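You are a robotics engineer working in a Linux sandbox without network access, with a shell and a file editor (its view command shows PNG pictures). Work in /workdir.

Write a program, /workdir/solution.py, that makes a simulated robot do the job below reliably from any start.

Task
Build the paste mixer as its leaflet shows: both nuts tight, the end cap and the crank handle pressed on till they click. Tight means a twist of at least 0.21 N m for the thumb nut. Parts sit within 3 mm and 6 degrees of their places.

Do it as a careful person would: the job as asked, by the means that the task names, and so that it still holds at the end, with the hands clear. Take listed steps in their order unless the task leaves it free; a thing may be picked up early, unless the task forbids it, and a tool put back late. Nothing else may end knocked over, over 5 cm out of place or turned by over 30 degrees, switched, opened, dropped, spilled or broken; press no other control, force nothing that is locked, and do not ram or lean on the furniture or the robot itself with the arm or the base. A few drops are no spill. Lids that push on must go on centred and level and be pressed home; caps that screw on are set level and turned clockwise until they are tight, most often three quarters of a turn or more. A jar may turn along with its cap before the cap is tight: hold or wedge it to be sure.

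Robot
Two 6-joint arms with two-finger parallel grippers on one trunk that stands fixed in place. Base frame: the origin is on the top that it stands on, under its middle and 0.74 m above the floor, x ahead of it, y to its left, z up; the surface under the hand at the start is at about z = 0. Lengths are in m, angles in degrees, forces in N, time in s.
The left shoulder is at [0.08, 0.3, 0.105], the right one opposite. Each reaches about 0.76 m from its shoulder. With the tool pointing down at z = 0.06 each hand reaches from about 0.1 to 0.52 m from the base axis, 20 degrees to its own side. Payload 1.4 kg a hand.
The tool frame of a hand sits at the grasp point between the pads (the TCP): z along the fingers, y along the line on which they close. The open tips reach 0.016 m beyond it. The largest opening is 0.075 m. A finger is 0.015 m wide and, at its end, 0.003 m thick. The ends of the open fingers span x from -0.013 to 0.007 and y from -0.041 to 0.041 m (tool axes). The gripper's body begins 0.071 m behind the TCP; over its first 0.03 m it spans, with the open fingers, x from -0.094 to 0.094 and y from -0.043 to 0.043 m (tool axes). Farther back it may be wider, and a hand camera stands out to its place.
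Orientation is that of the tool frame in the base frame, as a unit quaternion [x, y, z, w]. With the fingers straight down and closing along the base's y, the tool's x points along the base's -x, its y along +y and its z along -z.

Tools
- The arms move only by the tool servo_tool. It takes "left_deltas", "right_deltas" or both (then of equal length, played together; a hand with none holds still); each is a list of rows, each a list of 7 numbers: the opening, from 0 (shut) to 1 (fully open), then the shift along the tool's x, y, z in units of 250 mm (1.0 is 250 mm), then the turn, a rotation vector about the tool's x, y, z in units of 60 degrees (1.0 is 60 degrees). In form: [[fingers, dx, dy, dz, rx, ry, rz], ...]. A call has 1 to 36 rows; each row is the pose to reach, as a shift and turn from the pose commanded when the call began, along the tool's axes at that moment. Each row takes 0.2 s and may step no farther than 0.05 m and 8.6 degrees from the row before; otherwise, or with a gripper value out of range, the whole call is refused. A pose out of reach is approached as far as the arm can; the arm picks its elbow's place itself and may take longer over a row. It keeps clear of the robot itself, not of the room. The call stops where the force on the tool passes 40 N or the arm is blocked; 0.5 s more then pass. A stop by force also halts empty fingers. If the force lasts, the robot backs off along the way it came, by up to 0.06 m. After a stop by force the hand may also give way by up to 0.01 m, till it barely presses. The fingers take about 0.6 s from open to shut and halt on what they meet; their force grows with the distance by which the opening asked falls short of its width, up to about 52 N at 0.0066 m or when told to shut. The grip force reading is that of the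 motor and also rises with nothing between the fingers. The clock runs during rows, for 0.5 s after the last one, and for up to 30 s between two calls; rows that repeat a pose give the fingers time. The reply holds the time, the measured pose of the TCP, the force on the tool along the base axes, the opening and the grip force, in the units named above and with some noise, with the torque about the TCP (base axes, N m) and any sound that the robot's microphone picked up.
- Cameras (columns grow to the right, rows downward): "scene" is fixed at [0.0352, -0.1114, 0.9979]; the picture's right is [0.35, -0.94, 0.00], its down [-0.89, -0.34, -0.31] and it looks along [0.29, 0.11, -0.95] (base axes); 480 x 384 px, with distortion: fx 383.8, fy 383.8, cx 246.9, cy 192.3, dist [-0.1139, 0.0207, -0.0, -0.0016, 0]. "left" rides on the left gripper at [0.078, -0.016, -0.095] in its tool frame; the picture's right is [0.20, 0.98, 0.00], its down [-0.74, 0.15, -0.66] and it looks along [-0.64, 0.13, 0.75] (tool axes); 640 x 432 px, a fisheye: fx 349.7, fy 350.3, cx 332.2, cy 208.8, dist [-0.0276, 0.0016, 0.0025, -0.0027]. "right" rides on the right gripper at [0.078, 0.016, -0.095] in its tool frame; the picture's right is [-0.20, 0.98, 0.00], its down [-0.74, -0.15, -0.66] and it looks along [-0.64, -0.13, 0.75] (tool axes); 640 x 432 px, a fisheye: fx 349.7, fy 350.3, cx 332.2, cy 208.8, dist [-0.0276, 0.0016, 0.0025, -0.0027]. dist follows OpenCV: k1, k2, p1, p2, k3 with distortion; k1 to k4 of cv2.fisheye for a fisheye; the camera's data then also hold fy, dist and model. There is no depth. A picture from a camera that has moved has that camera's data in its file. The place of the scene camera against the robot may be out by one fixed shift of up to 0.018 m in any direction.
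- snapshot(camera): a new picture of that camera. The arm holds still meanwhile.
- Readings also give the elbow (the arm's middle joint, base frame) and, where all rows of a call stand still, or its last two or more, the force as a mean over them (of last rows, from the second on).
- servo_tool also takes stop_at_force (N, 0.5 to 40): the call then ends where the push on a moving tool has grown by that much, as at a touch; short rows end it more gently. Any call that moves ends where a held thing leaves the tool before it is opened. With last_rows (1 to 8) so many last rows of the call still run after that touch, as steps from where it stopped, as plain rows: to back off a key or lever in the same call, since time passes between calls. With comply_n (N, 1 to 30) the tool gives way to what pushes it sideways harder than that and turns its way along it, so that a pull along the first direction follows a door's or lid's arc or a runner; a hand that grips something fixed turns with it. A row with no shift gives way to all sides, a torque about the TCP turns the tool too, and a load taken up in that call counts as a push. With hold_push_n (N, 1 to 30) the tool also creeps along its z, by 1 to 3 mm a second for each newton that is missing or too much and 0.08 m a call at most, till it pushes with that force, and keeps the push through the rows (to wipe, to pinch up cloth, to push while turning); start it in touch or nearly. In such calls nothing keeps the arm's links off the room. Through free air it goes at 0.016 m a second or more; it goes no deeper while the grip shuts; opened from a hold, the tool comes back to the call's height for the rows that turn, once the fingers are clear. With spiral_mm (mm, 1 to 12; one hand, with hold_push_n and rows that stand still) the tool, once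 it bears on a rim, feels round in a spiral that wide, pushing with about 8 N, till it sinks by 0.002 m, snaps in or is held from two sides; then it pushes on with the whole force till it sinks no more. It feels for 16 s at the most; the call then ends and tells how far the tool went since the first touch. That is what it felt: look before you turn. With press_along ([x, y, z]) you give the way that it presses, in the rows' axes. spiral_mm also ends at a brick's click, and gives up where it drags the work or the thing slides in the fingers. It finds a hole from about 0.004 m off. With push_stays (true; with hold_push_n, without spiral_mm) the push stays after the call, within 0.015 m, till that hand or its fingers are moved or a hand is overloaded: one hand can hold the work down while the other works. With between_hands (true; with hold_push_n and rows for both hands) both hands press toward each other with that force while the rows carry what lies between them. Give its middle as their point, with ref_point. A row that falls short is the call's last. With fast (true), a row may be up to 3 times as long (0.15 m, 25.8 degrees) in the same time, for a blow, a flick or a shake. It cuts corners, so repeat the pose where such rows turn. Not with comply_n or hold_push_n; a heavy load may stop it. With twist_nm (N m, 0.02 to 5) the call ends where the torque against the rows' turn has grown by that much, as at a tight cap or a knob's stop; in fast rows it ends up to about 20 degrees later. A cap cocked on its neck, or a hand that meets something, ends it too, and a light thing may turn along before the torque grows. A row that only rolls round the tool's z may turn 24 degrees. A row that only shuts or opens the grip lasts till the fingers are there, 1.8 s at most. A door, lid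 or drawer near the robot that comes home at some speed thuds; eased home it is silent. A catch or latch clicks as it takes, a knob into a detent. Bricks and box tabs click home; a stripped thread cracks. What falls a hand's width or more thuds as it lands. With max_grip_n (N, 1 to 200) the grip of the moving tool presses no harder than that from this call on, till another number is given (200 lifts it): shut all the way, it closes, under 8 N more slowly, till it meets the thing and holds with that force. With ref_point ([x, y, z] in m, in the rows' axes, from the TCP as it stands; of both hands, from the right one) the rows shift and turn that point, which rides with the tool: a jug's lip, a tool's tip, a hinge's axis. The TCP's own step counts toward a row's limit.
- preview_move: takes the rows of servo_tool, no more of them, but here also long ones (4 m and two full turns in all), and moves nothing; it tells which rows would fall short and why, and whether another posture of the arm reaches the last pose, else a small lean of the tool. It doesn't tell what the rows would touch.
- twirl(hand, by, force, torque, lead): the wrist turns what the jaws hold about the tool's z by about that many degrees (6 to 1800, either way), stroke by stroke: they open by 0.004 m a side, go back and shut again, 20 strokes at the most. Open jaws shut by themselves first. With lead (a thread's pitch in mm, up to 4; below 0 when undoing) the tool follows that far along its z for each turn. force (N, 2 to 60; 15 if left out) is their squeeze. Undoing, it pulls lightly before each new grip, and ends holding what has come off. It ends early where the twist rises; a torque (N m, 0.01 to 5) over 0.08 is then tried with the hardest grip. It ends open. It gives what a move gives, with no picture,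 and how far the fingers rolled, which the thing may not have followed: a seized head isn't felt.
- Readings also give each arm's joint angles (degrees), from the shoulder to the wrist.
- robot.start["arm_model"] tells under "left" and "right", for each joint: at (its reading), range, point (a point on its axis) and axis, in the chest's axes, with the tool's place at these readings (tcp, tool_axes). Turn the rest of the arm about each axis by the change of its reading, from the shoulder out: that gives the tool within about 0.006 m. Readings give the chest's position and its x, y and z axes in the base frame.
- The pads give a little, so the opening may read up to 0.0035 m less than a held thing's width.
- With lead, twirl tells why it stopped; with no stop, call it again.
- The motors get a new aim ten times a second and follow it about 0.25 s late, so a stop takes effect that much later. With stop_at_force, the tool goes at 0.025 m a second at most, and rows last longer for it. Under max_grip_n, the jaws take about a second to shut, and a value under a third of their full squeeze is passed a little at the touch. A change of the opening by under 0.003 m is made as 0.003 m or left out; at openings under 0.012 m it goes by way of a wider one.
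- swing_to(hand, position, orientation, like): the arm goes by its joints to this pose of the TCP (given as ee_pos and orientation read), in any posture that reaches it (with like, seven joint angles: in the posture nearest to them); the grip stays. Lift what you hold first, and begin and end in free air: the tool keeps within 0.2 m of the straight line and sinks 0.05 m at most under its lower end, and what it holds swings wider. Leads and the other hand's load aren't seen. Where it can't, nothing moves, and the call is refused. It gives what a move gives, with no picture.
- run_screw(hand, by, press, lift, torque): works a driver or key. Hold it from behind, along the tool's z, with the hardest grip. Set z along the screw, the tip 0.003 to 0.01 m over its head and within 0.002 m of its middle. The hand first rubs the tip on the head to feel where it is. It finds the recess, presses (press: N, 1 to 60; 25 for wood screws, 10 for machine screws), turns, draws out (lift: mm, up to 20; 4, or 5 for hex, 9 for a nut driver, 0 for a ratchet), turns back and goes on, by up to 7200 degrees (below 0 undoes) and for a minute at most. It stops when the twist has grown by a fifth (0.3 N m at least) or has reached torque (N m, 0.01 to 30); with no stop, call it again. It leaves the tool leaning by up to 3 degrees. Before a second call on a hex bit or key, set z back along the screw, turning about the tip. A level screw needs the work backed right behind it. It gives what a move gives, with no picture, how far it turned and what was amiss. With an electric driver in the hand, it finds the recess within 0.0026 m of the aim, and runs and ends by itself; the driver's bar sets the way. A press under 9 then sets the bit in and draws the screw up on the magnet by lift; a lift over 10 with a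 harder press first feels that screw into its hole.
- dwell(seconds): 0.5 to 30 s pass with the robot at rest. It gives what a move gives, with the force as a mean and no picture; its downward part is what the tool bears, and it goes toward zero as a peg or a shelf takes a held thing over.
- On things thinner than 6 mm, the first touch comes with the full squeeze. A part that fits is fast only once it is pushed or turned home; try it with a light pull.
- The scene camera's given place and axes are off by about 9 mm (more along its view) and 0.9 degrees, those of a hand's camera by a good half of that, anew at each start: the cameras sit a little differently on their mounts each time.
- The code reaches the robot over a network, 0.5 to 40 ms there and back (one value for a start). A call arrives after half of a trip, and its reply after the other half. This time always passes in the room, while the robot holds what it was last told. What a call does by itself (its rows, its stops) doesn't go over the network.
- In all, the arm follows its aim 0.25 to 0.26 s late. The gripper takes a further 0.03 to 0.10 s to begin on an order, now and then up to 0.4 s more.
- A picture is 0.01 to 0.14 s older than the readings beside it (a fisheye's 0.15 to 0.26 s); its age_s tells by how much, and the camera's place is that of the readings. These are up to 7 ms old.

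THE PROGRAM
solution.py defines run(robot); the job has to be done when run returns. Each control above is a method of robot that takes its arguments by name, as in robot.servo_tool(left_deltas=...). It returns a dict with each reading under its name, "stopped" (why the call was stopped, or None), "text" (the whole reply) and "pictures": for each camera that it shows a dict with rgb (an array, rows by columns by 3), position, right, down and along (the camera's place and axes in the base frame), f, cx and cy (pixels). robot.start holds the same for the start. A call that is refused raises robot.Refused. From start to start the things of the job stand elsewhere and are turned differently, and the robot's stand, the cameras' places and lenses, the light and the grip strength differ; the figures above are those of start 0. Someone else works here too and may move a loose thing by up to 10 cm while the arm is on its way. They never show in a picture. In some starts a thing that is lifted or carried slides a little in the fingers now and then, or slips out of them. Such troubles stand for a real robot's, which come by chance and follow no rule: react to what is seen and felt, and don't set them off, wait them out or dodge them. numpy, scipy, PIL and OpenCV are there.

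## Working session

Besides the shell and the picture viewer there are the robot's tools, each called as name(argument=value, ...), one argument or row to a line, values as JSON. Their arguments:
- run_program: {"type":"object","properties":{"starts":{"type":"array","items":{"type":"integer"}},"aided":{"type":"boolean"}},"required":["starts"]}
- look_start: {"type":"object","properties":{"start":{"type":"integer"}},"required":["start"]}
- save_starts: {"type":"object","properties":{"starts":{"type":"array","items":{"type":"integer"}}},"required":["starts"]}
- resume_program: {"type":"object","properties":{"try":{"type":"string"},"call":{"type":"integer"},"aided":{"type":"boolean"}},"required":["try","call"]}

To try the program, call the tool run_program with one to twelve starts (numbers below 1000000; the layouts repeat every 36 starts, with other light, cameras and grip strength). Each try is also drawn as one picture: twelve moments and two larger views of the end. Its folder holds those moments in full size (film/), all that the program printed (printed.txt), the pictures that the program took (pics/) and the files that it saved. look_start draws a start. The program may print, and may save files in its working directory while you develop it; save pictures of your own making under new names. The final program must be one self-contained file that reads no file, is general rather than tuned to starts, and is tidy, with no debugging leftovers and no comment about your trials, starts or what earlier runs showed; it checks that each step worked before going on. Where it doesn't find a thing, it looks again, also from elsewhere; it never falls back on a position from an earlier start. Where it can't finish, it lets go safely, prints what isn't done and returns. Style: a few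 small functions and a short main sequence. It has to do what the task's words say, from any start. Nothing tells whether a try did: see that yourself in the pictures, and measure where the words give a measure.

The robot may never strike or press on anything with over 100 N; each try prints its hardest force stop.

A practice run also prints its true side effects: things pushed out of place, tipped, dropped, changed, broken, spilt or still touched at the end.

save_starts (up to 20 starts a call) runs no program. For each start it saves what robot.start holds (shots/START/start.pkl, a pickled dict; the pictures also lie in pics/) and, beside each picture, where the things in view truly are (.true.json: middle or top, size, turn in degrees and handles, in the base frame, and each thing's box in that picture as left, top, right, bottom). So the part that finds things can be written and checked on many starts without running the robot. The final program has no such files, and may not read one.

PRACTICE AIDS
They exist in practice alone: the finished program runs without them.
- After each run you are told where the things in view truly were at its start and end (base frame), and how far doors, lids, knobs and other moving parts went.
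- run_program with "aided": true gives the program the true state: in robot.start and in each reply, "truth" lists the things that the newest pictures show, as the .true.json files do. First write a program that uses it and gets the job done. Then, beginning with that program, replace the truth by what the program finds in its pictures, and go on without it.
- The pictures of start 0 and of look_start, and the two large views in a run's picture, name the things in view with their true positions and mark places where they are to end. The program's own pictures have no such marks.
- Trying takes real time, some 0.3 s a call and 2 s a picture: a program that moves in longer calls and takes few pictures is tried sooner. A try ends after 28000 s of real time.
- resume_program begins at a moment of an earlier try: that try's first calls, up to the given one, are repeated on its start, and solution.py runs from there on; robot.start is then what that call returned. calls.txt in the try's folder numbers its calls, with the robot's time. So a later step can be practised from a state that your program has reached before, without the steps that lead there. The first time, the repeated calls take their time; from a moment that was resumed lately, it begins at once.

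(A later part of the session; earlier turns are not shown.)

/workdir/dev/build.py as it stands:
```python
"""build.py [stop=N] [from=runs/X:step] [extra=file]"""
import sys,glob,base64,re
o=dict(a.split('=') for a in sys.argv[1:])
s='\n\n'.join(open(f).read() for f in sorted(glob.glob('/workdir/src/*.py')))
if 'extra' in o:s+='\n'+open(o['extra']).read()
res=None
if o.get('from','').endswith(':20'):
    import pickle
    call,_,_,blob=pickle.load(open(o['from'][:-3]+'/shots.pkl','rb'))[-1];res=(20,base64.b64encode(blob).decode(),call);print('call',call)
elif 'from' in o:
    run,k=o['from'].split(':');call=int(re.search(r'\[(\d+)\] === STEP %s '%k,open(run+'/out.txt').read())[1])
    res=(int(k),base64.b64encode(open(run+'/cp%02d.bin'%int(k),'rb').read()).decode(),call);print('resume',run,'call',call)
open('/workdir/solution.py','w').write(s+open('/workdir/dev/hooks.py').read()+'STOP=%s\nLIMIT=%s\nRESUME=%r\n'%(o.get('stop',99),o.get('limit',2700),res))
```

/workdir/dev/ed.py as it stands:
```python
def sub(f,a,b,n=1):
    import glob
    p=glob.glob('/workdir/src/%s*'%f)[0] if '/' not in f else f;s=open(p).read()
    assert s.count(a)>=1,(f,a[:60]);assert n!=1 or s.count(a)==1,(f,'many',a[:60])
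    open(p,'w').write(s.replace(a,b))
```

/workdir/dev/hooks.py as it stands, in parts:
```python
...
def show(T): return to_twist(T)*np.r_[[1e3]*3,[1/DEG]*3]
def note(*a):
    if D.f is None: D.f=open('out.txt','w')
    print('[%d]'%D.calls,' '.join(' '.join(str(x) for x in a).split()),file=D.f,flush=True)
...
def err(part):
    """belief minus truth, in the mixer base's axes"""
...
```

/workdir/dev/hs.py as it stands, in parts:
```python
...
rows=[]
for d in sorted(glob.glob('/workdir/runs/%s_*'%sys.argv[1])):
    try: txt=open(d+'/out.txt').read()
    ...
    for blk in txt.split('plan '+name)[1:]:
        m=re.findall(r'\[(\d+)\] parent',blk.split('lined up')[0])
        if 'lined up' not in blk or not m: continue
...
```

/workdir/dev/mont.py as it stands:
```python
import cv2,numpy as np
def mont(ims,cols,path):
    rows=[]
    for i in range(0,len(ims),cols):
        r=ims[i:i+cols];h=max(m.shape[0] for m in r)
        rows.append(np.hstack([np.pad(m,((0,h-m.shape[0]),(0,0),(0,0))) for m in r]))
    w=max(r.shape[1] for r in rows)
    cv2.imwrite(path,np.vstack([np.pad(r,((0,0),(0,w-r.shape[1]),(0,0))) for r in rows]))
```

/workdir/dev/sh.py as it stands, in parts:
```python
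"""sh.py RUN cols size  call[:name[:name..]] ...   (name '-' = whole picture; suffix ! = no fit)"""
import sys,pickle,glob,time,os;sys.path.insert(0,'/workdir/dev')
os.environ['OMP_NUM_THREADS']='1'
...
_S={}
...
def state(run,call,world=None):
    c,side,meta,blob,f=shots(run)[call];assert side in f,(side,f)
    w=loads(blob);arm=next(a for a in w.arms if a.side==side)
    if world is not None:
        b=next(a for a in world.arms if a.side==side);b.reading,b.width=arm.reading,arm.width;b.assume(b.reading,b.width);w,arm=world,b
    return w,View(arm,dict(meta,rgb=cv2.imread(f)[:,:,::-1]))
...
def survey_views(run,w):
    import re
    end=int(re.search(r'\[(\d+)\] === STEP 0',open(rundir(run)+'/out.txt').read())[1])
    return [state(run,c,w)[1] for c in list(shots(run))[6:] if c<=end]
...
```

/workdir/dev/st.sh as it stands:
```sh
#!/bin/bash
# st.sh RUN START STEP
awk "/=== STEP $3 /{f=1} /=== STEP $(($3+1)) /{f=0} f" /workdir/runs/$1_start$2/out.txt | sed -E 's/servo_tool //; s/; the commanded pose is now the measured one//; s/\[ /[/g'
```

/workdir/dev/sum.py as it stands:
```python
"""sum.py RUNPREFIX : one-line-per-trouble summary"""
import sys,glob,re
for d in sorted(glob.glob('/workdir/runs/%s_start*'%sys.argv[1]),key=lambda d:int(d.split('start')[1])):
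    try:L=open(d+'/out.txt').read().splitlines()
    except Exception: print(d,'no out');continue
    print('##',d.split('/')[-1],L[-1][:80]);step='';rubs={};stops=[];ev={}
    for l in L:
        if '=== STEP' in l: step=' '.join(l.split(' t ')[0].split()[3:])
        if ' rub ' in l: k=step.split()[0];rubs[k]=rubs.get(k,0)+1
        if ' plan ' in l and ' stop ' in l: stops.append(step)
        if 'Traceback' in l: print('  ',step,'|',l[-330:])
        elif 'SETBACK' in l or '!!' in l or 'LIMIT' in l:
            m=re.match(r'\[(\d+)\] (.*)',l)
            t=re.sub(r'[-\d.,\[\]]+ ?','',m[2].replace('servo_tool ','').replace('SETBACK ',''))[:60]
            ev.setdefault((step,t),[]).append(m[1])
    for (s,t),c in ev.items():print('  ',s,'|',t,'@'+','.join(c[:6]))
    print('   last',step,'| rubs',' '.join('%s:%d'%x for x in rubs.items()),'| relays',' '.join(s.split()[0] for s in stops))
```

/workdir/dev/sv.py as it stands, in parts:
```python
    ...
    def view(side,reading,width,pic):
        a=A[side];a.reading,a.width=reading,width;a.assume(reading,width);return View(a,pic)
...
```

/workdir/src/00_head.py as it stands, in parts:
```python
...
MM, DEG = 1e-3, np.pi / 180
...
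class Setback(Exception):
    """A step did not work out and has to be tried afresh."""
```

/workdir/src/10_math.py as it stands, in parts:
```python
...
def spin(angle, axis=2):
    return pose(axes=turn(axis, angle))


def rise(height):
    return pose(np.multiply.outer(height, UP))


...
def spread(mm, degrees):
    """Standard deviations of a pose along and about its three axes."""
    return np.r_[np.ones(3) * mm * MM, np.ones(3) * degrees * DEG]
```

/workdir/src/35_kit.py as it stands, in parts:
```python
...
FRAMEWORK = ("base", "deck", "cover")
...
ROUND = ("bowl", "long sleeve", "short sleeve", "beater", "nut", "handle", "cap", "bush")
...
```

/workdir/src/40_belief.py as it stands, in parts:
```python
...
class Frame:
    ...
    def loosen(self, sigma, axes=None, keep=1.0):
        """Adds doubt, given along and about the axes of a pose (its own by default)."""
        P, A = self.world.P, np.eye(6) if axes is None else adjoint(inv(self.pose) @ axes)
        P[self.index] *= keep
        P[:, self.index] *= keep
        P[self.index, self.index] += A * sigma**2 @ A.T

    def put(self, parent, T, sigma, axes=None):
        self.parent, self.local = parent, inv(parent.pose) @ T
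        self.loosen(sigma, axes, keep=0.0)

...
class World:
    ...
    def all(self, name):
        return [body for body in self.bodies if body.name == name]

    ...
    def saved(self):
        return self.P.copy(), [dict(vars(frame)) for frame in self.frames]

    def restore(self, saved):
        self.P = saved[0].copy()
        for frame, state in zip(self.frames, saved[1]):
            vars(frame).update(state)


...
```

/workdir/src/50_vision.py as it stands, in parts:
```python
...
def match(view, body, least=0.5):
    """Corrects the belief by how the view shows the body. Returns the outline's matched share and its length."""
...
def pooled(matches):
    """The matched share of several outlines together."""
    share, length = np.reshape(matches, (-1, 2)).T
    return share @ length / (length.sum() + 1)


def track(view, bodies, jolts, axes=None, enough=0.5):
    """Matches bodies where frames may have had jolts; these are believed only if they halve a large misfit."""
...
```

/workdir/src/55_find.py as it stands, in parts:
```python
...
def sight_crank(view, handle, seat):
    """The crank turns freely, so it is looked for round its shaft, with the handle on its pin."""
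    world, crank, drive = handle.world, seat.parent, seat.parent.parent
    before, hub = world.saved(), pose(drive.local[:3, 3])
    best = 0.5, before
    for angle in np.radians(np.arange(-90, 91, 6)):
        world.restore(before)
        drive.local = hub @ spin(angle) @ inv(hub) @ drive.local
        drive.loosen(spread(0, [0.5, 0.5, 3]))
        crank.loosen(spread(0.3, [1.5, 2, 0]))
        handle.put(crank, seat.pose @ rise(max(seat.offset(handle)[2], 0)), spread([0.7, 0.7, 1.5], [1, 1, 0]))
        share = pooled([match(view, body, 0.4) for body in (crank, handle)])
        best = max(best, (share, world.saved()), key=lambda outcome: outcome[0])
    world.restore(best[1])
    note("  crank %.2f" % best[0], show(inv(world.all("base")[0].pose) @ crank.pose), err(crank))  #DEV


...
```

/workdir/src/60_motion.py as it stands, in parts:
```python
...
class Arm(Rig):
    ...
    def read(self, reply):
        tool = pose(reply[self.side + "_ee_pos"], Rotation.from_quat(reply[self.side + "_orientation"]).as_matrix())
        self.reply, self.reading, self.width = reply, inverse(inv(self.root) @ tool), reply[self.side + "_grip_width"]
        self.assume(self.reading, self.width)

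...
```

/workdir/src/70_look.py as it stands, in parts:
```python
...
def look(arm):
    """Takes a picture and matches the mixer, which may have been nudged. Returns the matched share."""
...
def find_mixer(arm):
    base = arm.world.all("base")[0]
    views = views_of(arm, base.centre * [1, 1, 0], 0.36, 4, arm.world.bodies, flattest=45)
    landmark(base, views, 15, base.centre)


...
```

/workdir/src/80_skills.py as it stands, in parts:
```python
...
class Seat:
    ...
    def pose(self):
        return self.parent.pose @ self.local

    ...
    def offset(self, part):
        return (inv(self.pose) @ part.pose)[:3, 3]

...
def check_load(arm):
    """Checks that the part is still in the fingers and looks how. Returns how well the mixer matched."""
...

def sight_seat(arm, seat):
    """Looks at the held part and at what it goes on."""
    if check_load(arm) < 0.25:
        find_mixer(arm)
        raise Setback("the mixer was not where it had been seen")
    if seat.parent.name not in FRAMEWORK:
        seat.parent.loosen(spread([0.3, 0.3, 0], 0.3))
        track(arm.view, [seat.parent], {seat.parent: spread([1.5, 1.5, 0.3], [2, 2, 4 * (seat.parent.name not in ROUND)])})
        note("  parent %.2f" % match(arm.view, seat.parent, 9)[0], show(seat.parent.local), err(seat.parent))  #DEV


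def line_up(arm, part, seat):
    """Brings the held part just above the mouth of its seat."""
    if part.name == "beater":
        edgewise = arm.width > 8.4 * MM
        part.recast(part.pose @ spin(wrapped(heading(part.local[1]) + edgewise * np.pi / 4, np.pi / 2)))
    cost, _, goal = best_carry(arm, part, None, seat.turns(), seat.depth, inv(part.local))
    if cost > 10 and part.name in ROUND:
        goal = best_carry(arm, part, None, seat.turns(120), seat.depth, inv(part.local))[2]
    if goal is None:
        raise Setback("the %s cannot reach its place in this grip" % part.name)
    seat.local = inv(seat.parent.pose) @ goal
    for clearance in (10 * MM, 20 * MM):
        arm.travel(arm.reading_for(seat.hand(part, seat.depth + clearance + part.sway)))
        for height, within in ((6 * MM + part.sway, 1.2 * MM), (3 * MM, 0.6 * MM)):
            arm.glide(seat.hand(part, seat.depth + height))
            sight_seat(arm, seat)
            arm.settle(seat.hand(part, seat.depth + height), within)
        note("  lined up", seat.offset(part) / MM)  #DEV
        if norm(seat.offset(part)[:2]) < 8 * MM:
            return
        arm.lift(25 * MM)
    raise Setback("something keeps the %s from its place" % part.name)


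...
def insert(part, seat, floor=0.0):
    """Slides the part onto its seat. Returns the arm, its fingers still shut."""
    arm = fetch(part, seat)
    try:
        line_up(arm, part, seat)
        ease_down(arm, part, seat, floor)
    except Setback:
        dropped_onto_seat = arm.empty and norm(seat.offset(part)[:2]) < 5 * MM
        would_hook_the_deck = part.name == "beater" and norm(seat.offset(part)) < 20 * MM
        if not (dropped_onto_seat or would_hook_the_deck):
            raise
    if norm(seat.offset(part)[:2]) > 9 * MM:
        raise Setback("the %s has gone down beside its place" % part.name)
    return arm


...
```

```bash
cd /workdir && cat dev/hooks.py; dev/st.sh 054 420 17 | grep -v " rub " | cut -c1-220 | head -70
```

```text
# ---- dev hooks
import pickle, time, base64, zlib, io, traceback
np.set_printoptions(precision=1, suppress=True, linewidth=200, legacy='1.25')
class D: f=None; calls=0; t=0; shots=[]; world=None; truth={}; t0=time.time(); robot=None
def show(T): return to_twist(T)*np.r_[[1e3]*3,[1/DEG]*3]
def note(*a):
    if D.f is None: D.f=open('out.txt','w')
    print('[%d]'%D.calls,' '.join(' '.join(str(x) for x in a).split()),file=D.f,flush=True)
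class Spy:
    def __init__(s,r): s.r=r; s.start=r.start; s.Refused=r.Refused
    def __getattr__(s,name):
        def call(**kw):
            o=getattr(s.r,name)(**kw); D.calls+=1; D.t=o.get('t',D.t)
            ex=[(k,v) for k,v in o.items() if 'reach' in k or 'sound' in k or 'heard' in k or 'micro' in k]
            if 'click' in o.get('text','') or 'thud' in o.get('text','') or 'crack' in o.get('text',''): ex=ex or o['text'][-200:]
            if o.get('stopped') or ex: note('  !!',name,str(o.get('stopped'))[:110],ex or '')
            if time.time()-D.t0>LIMIT: note('LIMIT'); raise KeyboardInterrupt
            if o.get('truth'):
                D.truth=o['truth'];ts={t['name']:t for t in D.truth}
                if 'mixer base' in ts and 'mixer bowl' in ts:
                    b,c=ts['mixer base'],ts['mixer bowl'];v=np.r_[(np.array(c['centre'])-b['centre'])[:2]/MM,c['yaw']/2,np.array(b['centre'][:2])/MM]
                    if norm(v[:2])<9 and c['centre'][2]<.042 and np.abs(v-getattr(D,'bowl',0)).max()>.9: D.bowl=v;note('  BOWL',v[:2],c['yaw'],v[3:],b['yaw'],b['tilt'])
            return o
        return call
class Pk(pickle.Pickler):
    def persistent_id(s,o):
        if isinstance(o,Spy): return 'robot'
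        if isinstance(o,type) and globals().get(o.__name__) is o and o.__name__!='Rotation': return 'class '+o.__name__
        if isinstance(o,View): return 'none'
        if isinstance(o,list):
            for k,v in SHAPES.items():
                if o is v: return 'shape '+k
class Upk(pickle.Unpickler):
    def persistent_load(s,p):
        return D.robot if p=='robot' else None if p=='none' else SHAPES[p[6:]] if p[:5]=='shape' else globals()[p[6:]]
_sinit=Solid.__init__
Solid.__getstate__=lambda s:s.args
_SC={}
def _sset(s,st):
    key=pickle.dumps(st)
    if key not in _SC: _sinit(s,*st[0],**st[1]); _SC[key]=vars(s)
    vars(s).update(_SC[key])
Solid.__setstate__=_sset
def dumps(w): b=io.BytesIO(); Pk(b).dump(w); return zlib.compress(b.getvalue(),1)
def loads(b):
    w=Upk(io.BytesIO(zlib.decompress(b))).load()
    for a in w.arms: vars(a).setdefault('blocked',[])
    for a in w.bodies: vars(a).setdefault('trusted',False); vars(a).setdefault('handled',False); vars(a).setdefault('sway',0.06*max(a.size[0]-.1,0))
    return w
def checkpoint(world,k,name):
    note('=== STEP',k,name,'t %.0f real %.0f cpu %.0f'%(D.t,time.time()-D.t0,time.process_time()))
    open('cp%02d.bin'%k,'wb').write(dumps(world))
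    if k>=STOP: raise KeyboardInterrupt
def resume(world):
    if not RESUME: return -1
    w=loads(base64.b64decode(RESUME[1])); vars(world).update(vars(w)); world.world=world
    for f in world.frames:
        f.world=world
        if f.parent is w: f.parent=world
    for a in world.arms:
        a.world=world
        if a.side+'_ee_pos' in D.robot.start: a.read(D.robot.start)
    D.calls=RESUME[2]
    return RESUME[0]
_vi=View.__init__
def _vinit(s,arm,picture):
    _vi(s,arm,picture); s.call=D.calls
    if D.robot: D.shots.append((D.calls,arm.side,{k:v for k,v in picture.items() if k!='rgb'},dumps(arm.world)))
View.__init__=_vinit
_run=run
def run(robot):
    D.robot=Spy(robot); D.t0=time.time()
    try: _run(D.robot); tilts('end')
    except KeyboardInterrupt: pass
    except Exception: note(traceback.format_exc()); raise
    finally:
        note('END t %.0f real %.0f cpu %.0f'%(D.t,time.time()-D.t0,time.process_time())); pickle.dump(D.shots,open('shots.pkl','wb')); pickle.dump(D.plays,open('plays.pkl','wb'))
NAMES={'mixer base':'base','mixer bowl':'bowl','gear deck':'deck','gear cover':'cover','crank arm':'crank','thumb nut':'nut','crank handle':'handle','end cap':'cap'}
def err(part):
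    """belief minus truth, in the mixer base's axes"""
    if not D.truth: return ''
    base=part.world.all('base')[0]
    for t in D.truth:
        if t['name'] in('mixer base','base'): D.base=pose([*t['centre'][:2],0],turn(2,(t['yaw']%180-180)*DEG))
    c=[t for t in D.truth if NAMES.get(t['name'],t['name'])==part.name]
    if not c or not hasattr(D,'base'): return '| -'
    me=moved(inv(base.pose),part.centre)[0];d=lambda t:me-moved(inv(D.base),np.array(t['centre']))[0]
    t=min(c,key=lambda t:norm(d(t)));R=(inv(base.pose)@part.pose)[:3,:3]
    s='| err %s tilt %.0f/%d'%(d(t)/MM,np.arccos(min(R[2,2],1))/DEG,t['tilt'])
    if part.name not in ROUND or part.name=='beater': s+=' dyaw %.0f'%(wrapped(heading(R[:,0])-t['yaw']*DEG+heading(D.base[:3,0]),np.pi/2)/DEG)
    return s
def tilts(label,names=('drive gear','crank','cap','handle','bowl')):
    if not D.truth: return
    old=D.truth;D.robot.snapshot(camera='scene');ts={NAMES.get(t['name'],t['name']):t for t in D.truth};D.truth=old
    if 'base' in ts: D.base=pose([*ts['base']['centre'][:2],0],turn(2,(ts['base']['yaw']%180-180)*DEG))
    note('TILTS',label,*['%s %s %d;'%(n,moved(inv(D.base),np.array(t['centre']))[0]/MM,t['tilt']) for n,t in ts.items() if n in names and (t['centre'][2]>.03) or n in GRIPS and 2<t['tilt']<45])
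D.plays=[]
_play=Arm.play
def _p(s,path,**o):
    r=_play(s,path,**o);D.plays.append((D.calls,s.side,inverse(s.aim),s.reading,np.r_[s.reply[s.side+'_force'],s.reply[s.side+'_moment']],r,s.reply['text']));return r
Arm.play=_p
_inst=install
def install(world,name,skill,seat):
    if RESUME and not seat.part and all(b.fitted for b in world.all(name)): seat.part=world.all(name)[0]
    _inst(world,name,skill,seat)
[954] === STEP 17 handle t 1106 real 1668 cpu 77
[954] plan handle left cost 3.3 2 tilt 46 aside 0
[958] seen 0.93
[961] seen 0.92
[969] gripped handle width 21.0 off [-0.3 0.7 0.5] | -
[972] held 0.72 [-0.3 0.1 -0.7 0.2 0.4 0.2] w 21.0 mixer 0.56 | -
[976] held 0.70 [0.3 -0.1 -0.4 -0.1 -0. -0.1] w 21.0 mixer 0.70 | -
[976] parent 0.66 [0.3 0.2 49. -0. 1.9 -0.4] | err [3.3 -0.2 0.5] tilt 4/3 dyaw 1
[981] held 0.74 [0.2 -0.1 -0.4 0. -0.1 0. ] w 21.0 mixer 0.67 | -
[981] parent 0.66 [0.1 0.3 49. 0. 1.8 -0.6] | err [3.1 -0.3 0.6] tilt 4/3 dyaw 1
[984] lined up [0.1 0. 23.6]
[986] sunk [1.6 -3. 20.9] skew [0. -0. 0.] [0.9, -2.3, 3.3] | -
[999] held 0.76 [0.2 -0.1 -0.2 -0.1 -0.1 -0.1] w 21.0 mixer 0.67 | -
[999] parent 0.63 [-0.1 0.7 49. 0.1 1.7 -0.4] | err [2.7 0.2 -0.3] tilt 4/3 dyaw -0
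[1002] sunk [0.4 -3.9 21. ] skew [0. -0. 0.] [-0.5, -1.5, 2.9] | -
[1015] held 0.74 [0.1 -0.1 -0.4 -0. -0.5 -0. ] w 21.0 mixer 0.68 | -
[1015] parent 0.67 [-0.1 0.8 49. 0.2 1.6 -0.2] | err [2.7 -0.6 0.7] tilt 4/3 dyaw 0
[1022] sunk [2.8 -1.4 3.4] skew [1.2 -0.9 0. ] [-0.9, -2.3, 3.2] | -
[1026] crank 0.83 [62.1 0.8 135.3 0.4 2.9 3.4] | err [0.8 -0.4 1.2] tilt 3/4 dyaw -1
[1026] FITTED handle 0.87 [-0.2 0.2 3.4 0.2 0.1 -0. ] | -
[1026] press the handle left cost 1.0 tilt 15
[1029] aim [-0.8 0.5 -2.1] 0.76
[1035] press 3 [-1.2 -0.3 -0.5] [-3.8, -2.2, -1.6] [(0.148, -89.0, 5)]
[1036] press 6 [-1.8 -0.7 -1.3] [0.3, -1.9, 4.6] [(0.148, -89.0, 5)]
[1037] press 9 [-2.2 -0. -2.2] [-3.1, -0.6, 4.4] [(0.148, -89.0, 5)]
[1038] press 12 [-2.4 0.3 -2.7] [1.4, -1.1, 9.2] [(0.148, -89.0, 5)]
[1039] !! None [('heard', 'snap')]
[1039] press 15 [-2.8 -0. -3.8] [1.0, -0.3, 12.3] [(0.148, -89.0, 6)]
[1044] crank 0.88 [61.7 0.1 135. 1.2 3.4 2.3] | err [0.5 -0.6 0.7] tilt 4/4 dyaw -2
[1044] FITTED handle 0.85 [-0.1 0.5 1. 0.2 -0.5 0. ] | -
```

```bash
cd /workdir && python3 dev/sh.py 054_start420 3 420 981:-:handle:crank 1015:handle:crank 1026:crank
```

```text
(no output)
```

View /workdir/view/m.png

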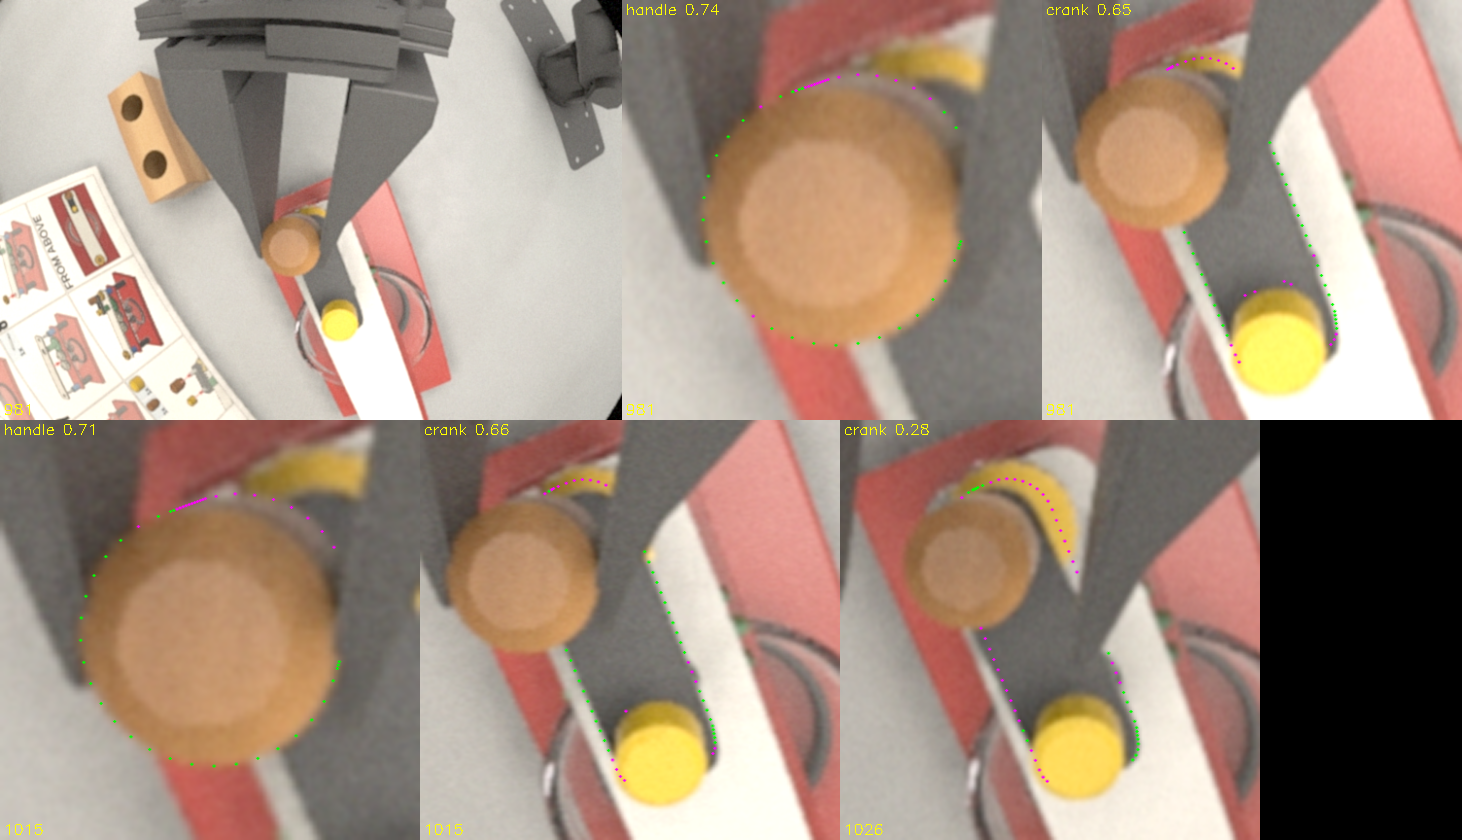

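```bash
cd /workdir && python3 - <<'E'
import sys; sys.path.insert(0,'/workdir/dev')
from ed import sub
sub('55','''def sight_crank(view, handle, seat):
    """The crank turns freely, so it is looked for round its shaft, with the handle on its pin."""
    world, crank, drive = handle.world, seat.parent, seat.parent.parent
    before, hub = world.saved(), pose(drive.local[:3, 3])
''','''def sight_crank(view, seat, *riders):
    """The crank turns freely, so it is looked for round its shaft, with whatever rides on its pin."""
    world, crank, drive = view.arm.world, seat.parent, seat.parent.parent
    before, hub = world.saved(), pose(drive.local[:3, 3])
''')
sub('55','''        handle.put(crank, seat.pose @ rise(max(seat.offset(handle)[2], 0)), spread([0.7, 0.7, 1.5], [1, 1, 0]))
        share = pooled([match(view, body, 0.4) for body in (crank, handle)])
''','''        for rider in riders:
            rider.put(crank, seat.pose @ rise(max(seat.offset(rider)[2], 0)), spread([0.7, 0.7, 1.5], [1, 1, 0]))
        share = pooled([match(view, body, 0.4) for body in (crank, *riders)])
''')
sub('80','sight_crank(arm.view, part, seat)','sight_crank(arm.view, seat, part)')
E
cat > dev/hc.py <<'E'
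import sys; sys.path.insert(0,'/workdir/dev')
import sh
from sh import *
import re
for d in sorted(glob.glob('/workdir/runs/%s_*'%sys.argv[1])):
    try: txt=open(d+'/out.txt').read()
    except: continue
    if '=== STEP 17' not in txt: continue
    txt=txt[txt.index('=== STEP 17'):].split('=== STEP 18')[0]
    for c in re.findall(r'\[(\d+)\] parent',txt)[-2:]:
        w,v=state(d,int(c)); crank=w.all('crank')[0]; drive=crank.parent
        for b in w.framework: match(v,b)
        match(v,w.all('handle')[0])
        before,hub=w.saved(),pose(drive.local[:3,3]); out=[]
        for a in range(-90,91,6):
            w.restore(before); drive.local=hub@spin(a*DEG)@inv(hub)@drive.local
            drive.loosen(spread(0,[.5,.5,3])); crank.loosen(spread(.3,[1.5,2,0]))
            s,l=match(v,crank,.4); out.append('%2d'%min(99,s*100))
        print(d[-12:],c,' '.join(out[:15]),'[',out[15],']',' '.join(out[16:]))
    sh._S.clear()
E
python3 dev/hc.py '05[24]'
```

```text
052_start361 1067  9 10 10 12  3 26 37 33 30 25 42 46 39 57 65 [ 79 ] 82 57 53 38 24 28 28 22 10 14 25 19 32 31 31
052_start361 1072  5 12  9  8  5  6 19  4 27 31 46 45 47 48 67 [ 78 ] 81 57 45 28 29 31 26 17 17 18 28 24 29 26 37
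052_start398 1143  0 10  5  3  7  7 10  7  5 10  8 20 18 58 73 [ 74 ] 69 44 16  0  3  0  0  0  2  0  4  0  2  2  0
052_start398 1162 15  8  6  6  0 11  9  9  8 12 14 17 14 64 74 [ 77 ] 71 28 12  3  0  3  0  7  0  2  2  4  4  0  2
052_start399 1049  7 10 15 25 14 28  6 29 30 24 23 27 31 49 63 [ 78 ] 77 56 55 63 66 59 53 49 50 49 41 45 45 36 36
052_start399 1057 20 13 18 12  5 32 28 34 39 45 45 41 41 47 59 [ 74 ] 72 65 47 39 41 39 37 27 37 23 32 37 36 35 33
052_start401 1153 17 11  7 10  6  7  3 10  6 11  8 13 23 68 86 [ 81 ] 83 61 17 12  7  9  6  9  7  7  8 11  4  4  1
052_start401 1158 15 11  8  5  4  5  3  6  2  0  5 13 15 36 69 [ 81 ] 70 53 15  9  8  5  5  5  5  5  6 10  5  2  5
052_start403 1081  1  1  0  4  6  9  6  3  3  3  7 16 12 60 69 [ 57 ] 44 26 20 17  4  5  4  4  3  5  0  1  0  1  0
052_start403 1088  1  0  3  5  6  4  4  1  3  1  3 15 20 18 55 [ 48 ] 32 17 20 19  3  3  6  5  7  2  1  1  1  0  3
052_start404 1050 16 14 13 17 21 19 12 21 27 45 46 46 47 44 76 [ 80 ] 81 66 46 32 32 31 32 31 14 20 18 21 35 34 33
052_start404 1055  7  7  1  7  4  4  7 22 23 25 53 45 40 54 75 [ 77 ] 76 58 31 29 28 26 24 13 11 14 17 32 33 31 34
052_start406 1092  1  0  0  0  5 10  9 12 10 14  7 13 17 31 48 [ 75 ] 63  8 15 11  7 11  8  8  6  5  6  0  1  1  0
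052_start406 1113  1  0  0  0  5  8  9  7 10  8  8 15 12 12 52 [ 61 ] 61  9 19 12  9 10 12  9 12  7 10  3  1  1  3
052_start407 1271 29 24 18 19 16 16 14  8 17 20 17 30 53 91 96 [ 95 ] 78 32 21 21 17 25 17 22 25 25 22 23 20 28 25
052_start407 1276 21 20 13 13 12  5  7  7  4 10 11 19 43 93 89 [ 81 ] 56 26 23 19 21 24 24 13 13 28 27 27 42 41 33
052_start408 1086  1  0  1  6 10 14  5  8  7  3  6 10  9 45 66 [ 74 ] 79 12 17  7  6  1  3  3  1  1  3  5  7  9 12
052_start408 1106  3  5  7 11 13 11  8 15 11  9 12 11 18 68 78 [ 89 ] 80 14 11  3  1  3  1  3  4  3  7  8  8 11 12
052_start410 1039 37 28 25 18  9  9 10  7  6  7 12  5 13 72 79 [ 87 ] 66 12 12  6  5  3  0  0  2  5  2  4  2  0  0
052_start410 1044 48 24  5 11  9  6 10  7  9  9  8  8 13 72 75 [ 81 ] 68 12 20  6  0  3  0  2  2  8  2  2  3  2  0
052_start411 1154 28 19 10  8  3 10 18 26 26 34 15 10 19 15 48 [ 76 ] 68 29 14  7 23 22 22 19 17  7  6  2  4  2  3
052_start411 1159 10 12 12 10  6  6 13 11 11 21 19  2 18 10 39 [ 76 ] 66 32 14  7 17 12  3  6  5  8 10  6  2  6  4
052_start412 1023 11  8 11  4  9 12 14  4 15 13 10  7 12 11 69 [ 49 ] 50 44  6  4  3  7  8  2  3  5  4  5  4  8 20
052_start412 1030  3  1  3  4 10  2 10  4 12 11  5  6  5  9 44 [ 42 ] 42 11  4  4  3  7  2  4  3  4  6  3  5 11 13
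054_start415 1071 19 22 14 10  8  7  5  2 17 10 19  8 12 21 47 [ 62 ] 50 26 15 12 12 10 10 10  8  6  8  8 11  9  8
054_start415 1076 20 15  6  7  4  7  5  5  0  5 23  7 11 18 39 [ 59 ] 57 20 23  9 11  9  7  5  8  8  6  4  2  5  1
054_start420 999  5  1  1  5  4  4  6  3  2  3  3  8  5 14 63 [ 67 ] 56 22 14 10  7  1  3  3  4  5  2  4  7  8 10
054_start420 1015  3  1  8  9  5  3  5  6  1  6  8  7  8 43 67 [ 66 ] 62 12 13  8  9  1  1  3  1  3  4  3  4  8 11
054_start423 1049 19 10  5  3 10  4  7  5  4  8 20 20 17 72 77 [ 83 ] 55 21  9  5  6  6  6  6  2  4  0  1  3  5  2
054_start423 1054 14 15 11 10 14  8  7  6  3  6  7 16 17 69 72 [ 82 ] 68 15  9  5  6  3  6  3  2  2  2  1  3  3  3
```

```bash
cd /workdir && python3 - <<'E'
import sys; sys.path.insert(0,'/workdir/dev')
from ed import sub
sub('55','def sight_crank(view, seat, *riders):','def sight_crank(view, seat, riders=(), least=0.5):')
sub('55','''    best = 0.5, before
    for angle in np.radians(np.arange(-90''','''    best = least, before
    for angle in np.radians(np.arange(-90''')
sub('80','sight_crank(arm.view, seat, part)','sight_crank(arm.view, seat, [part])')
s=open('src/80_skills.py').read()
a=s.index('def sight_seat'); b=s.index('def line_up')
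s=s[:a]+'''def sight_bearer(view, seat):
    """Matches the part that the seat is on, which has some play or, if it is the crank, may have swung round."""
    bearer, swings = seat.parent, seat.parent.name == "crank"
    bearer.loosen(spread([0.3, 0.3, 0], [0.3, 0.3, 2 if swings else 0.3]))
    share = track(view, [bearer], {bearer: spread([1.5, 1.5, 0.3], [2, 2, 4 * (bearer.name not in ROUND)])})
    if swings and share < 0.6:
        sight_crank(view, seat, least=max(0.5, share + 0.15))
    note("  parent %.2f" % match(view, bearer, 9)[0], show(bearer.local), err(bearer))  #DEV


def sight_seat(arm, seat):
    """Looks at the held part and at what it goes on."""
    if check_load(arm) < 0.25:
        find_mixer(arm)
        raise Setback("the mixer was not where it had been seen")
    if seat.parent.name not in FRAMEWORK:
        sight_bearer(arm.view, seat)


'''+s[b:]
open('src/80_skills.py','w').write(s)
sub('80','''    if norm(seat.offset(part)[:2]) > 9 * MM:
        raise Setback("the %s has gone''','''    if part.name == "handle" and not seat.clicked:
        look(arm)
        sight_bearer(arm.view, seat)
    if norm(seat.offset(part)[:2]) > 9 * MM:
        raise Setback("the %s has gone''')
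E
python3 dev/build.py limit=5000; python3 dev/sum.py 053 | tail -5
```

```text
/workdir/runs/053_start420 no out
/workdir/runs/053_start421 no out
/workdir/runs/053_start422 no out
/workdir/runs/053_start423 no out
/workdir/runs/053_start424 no out
```

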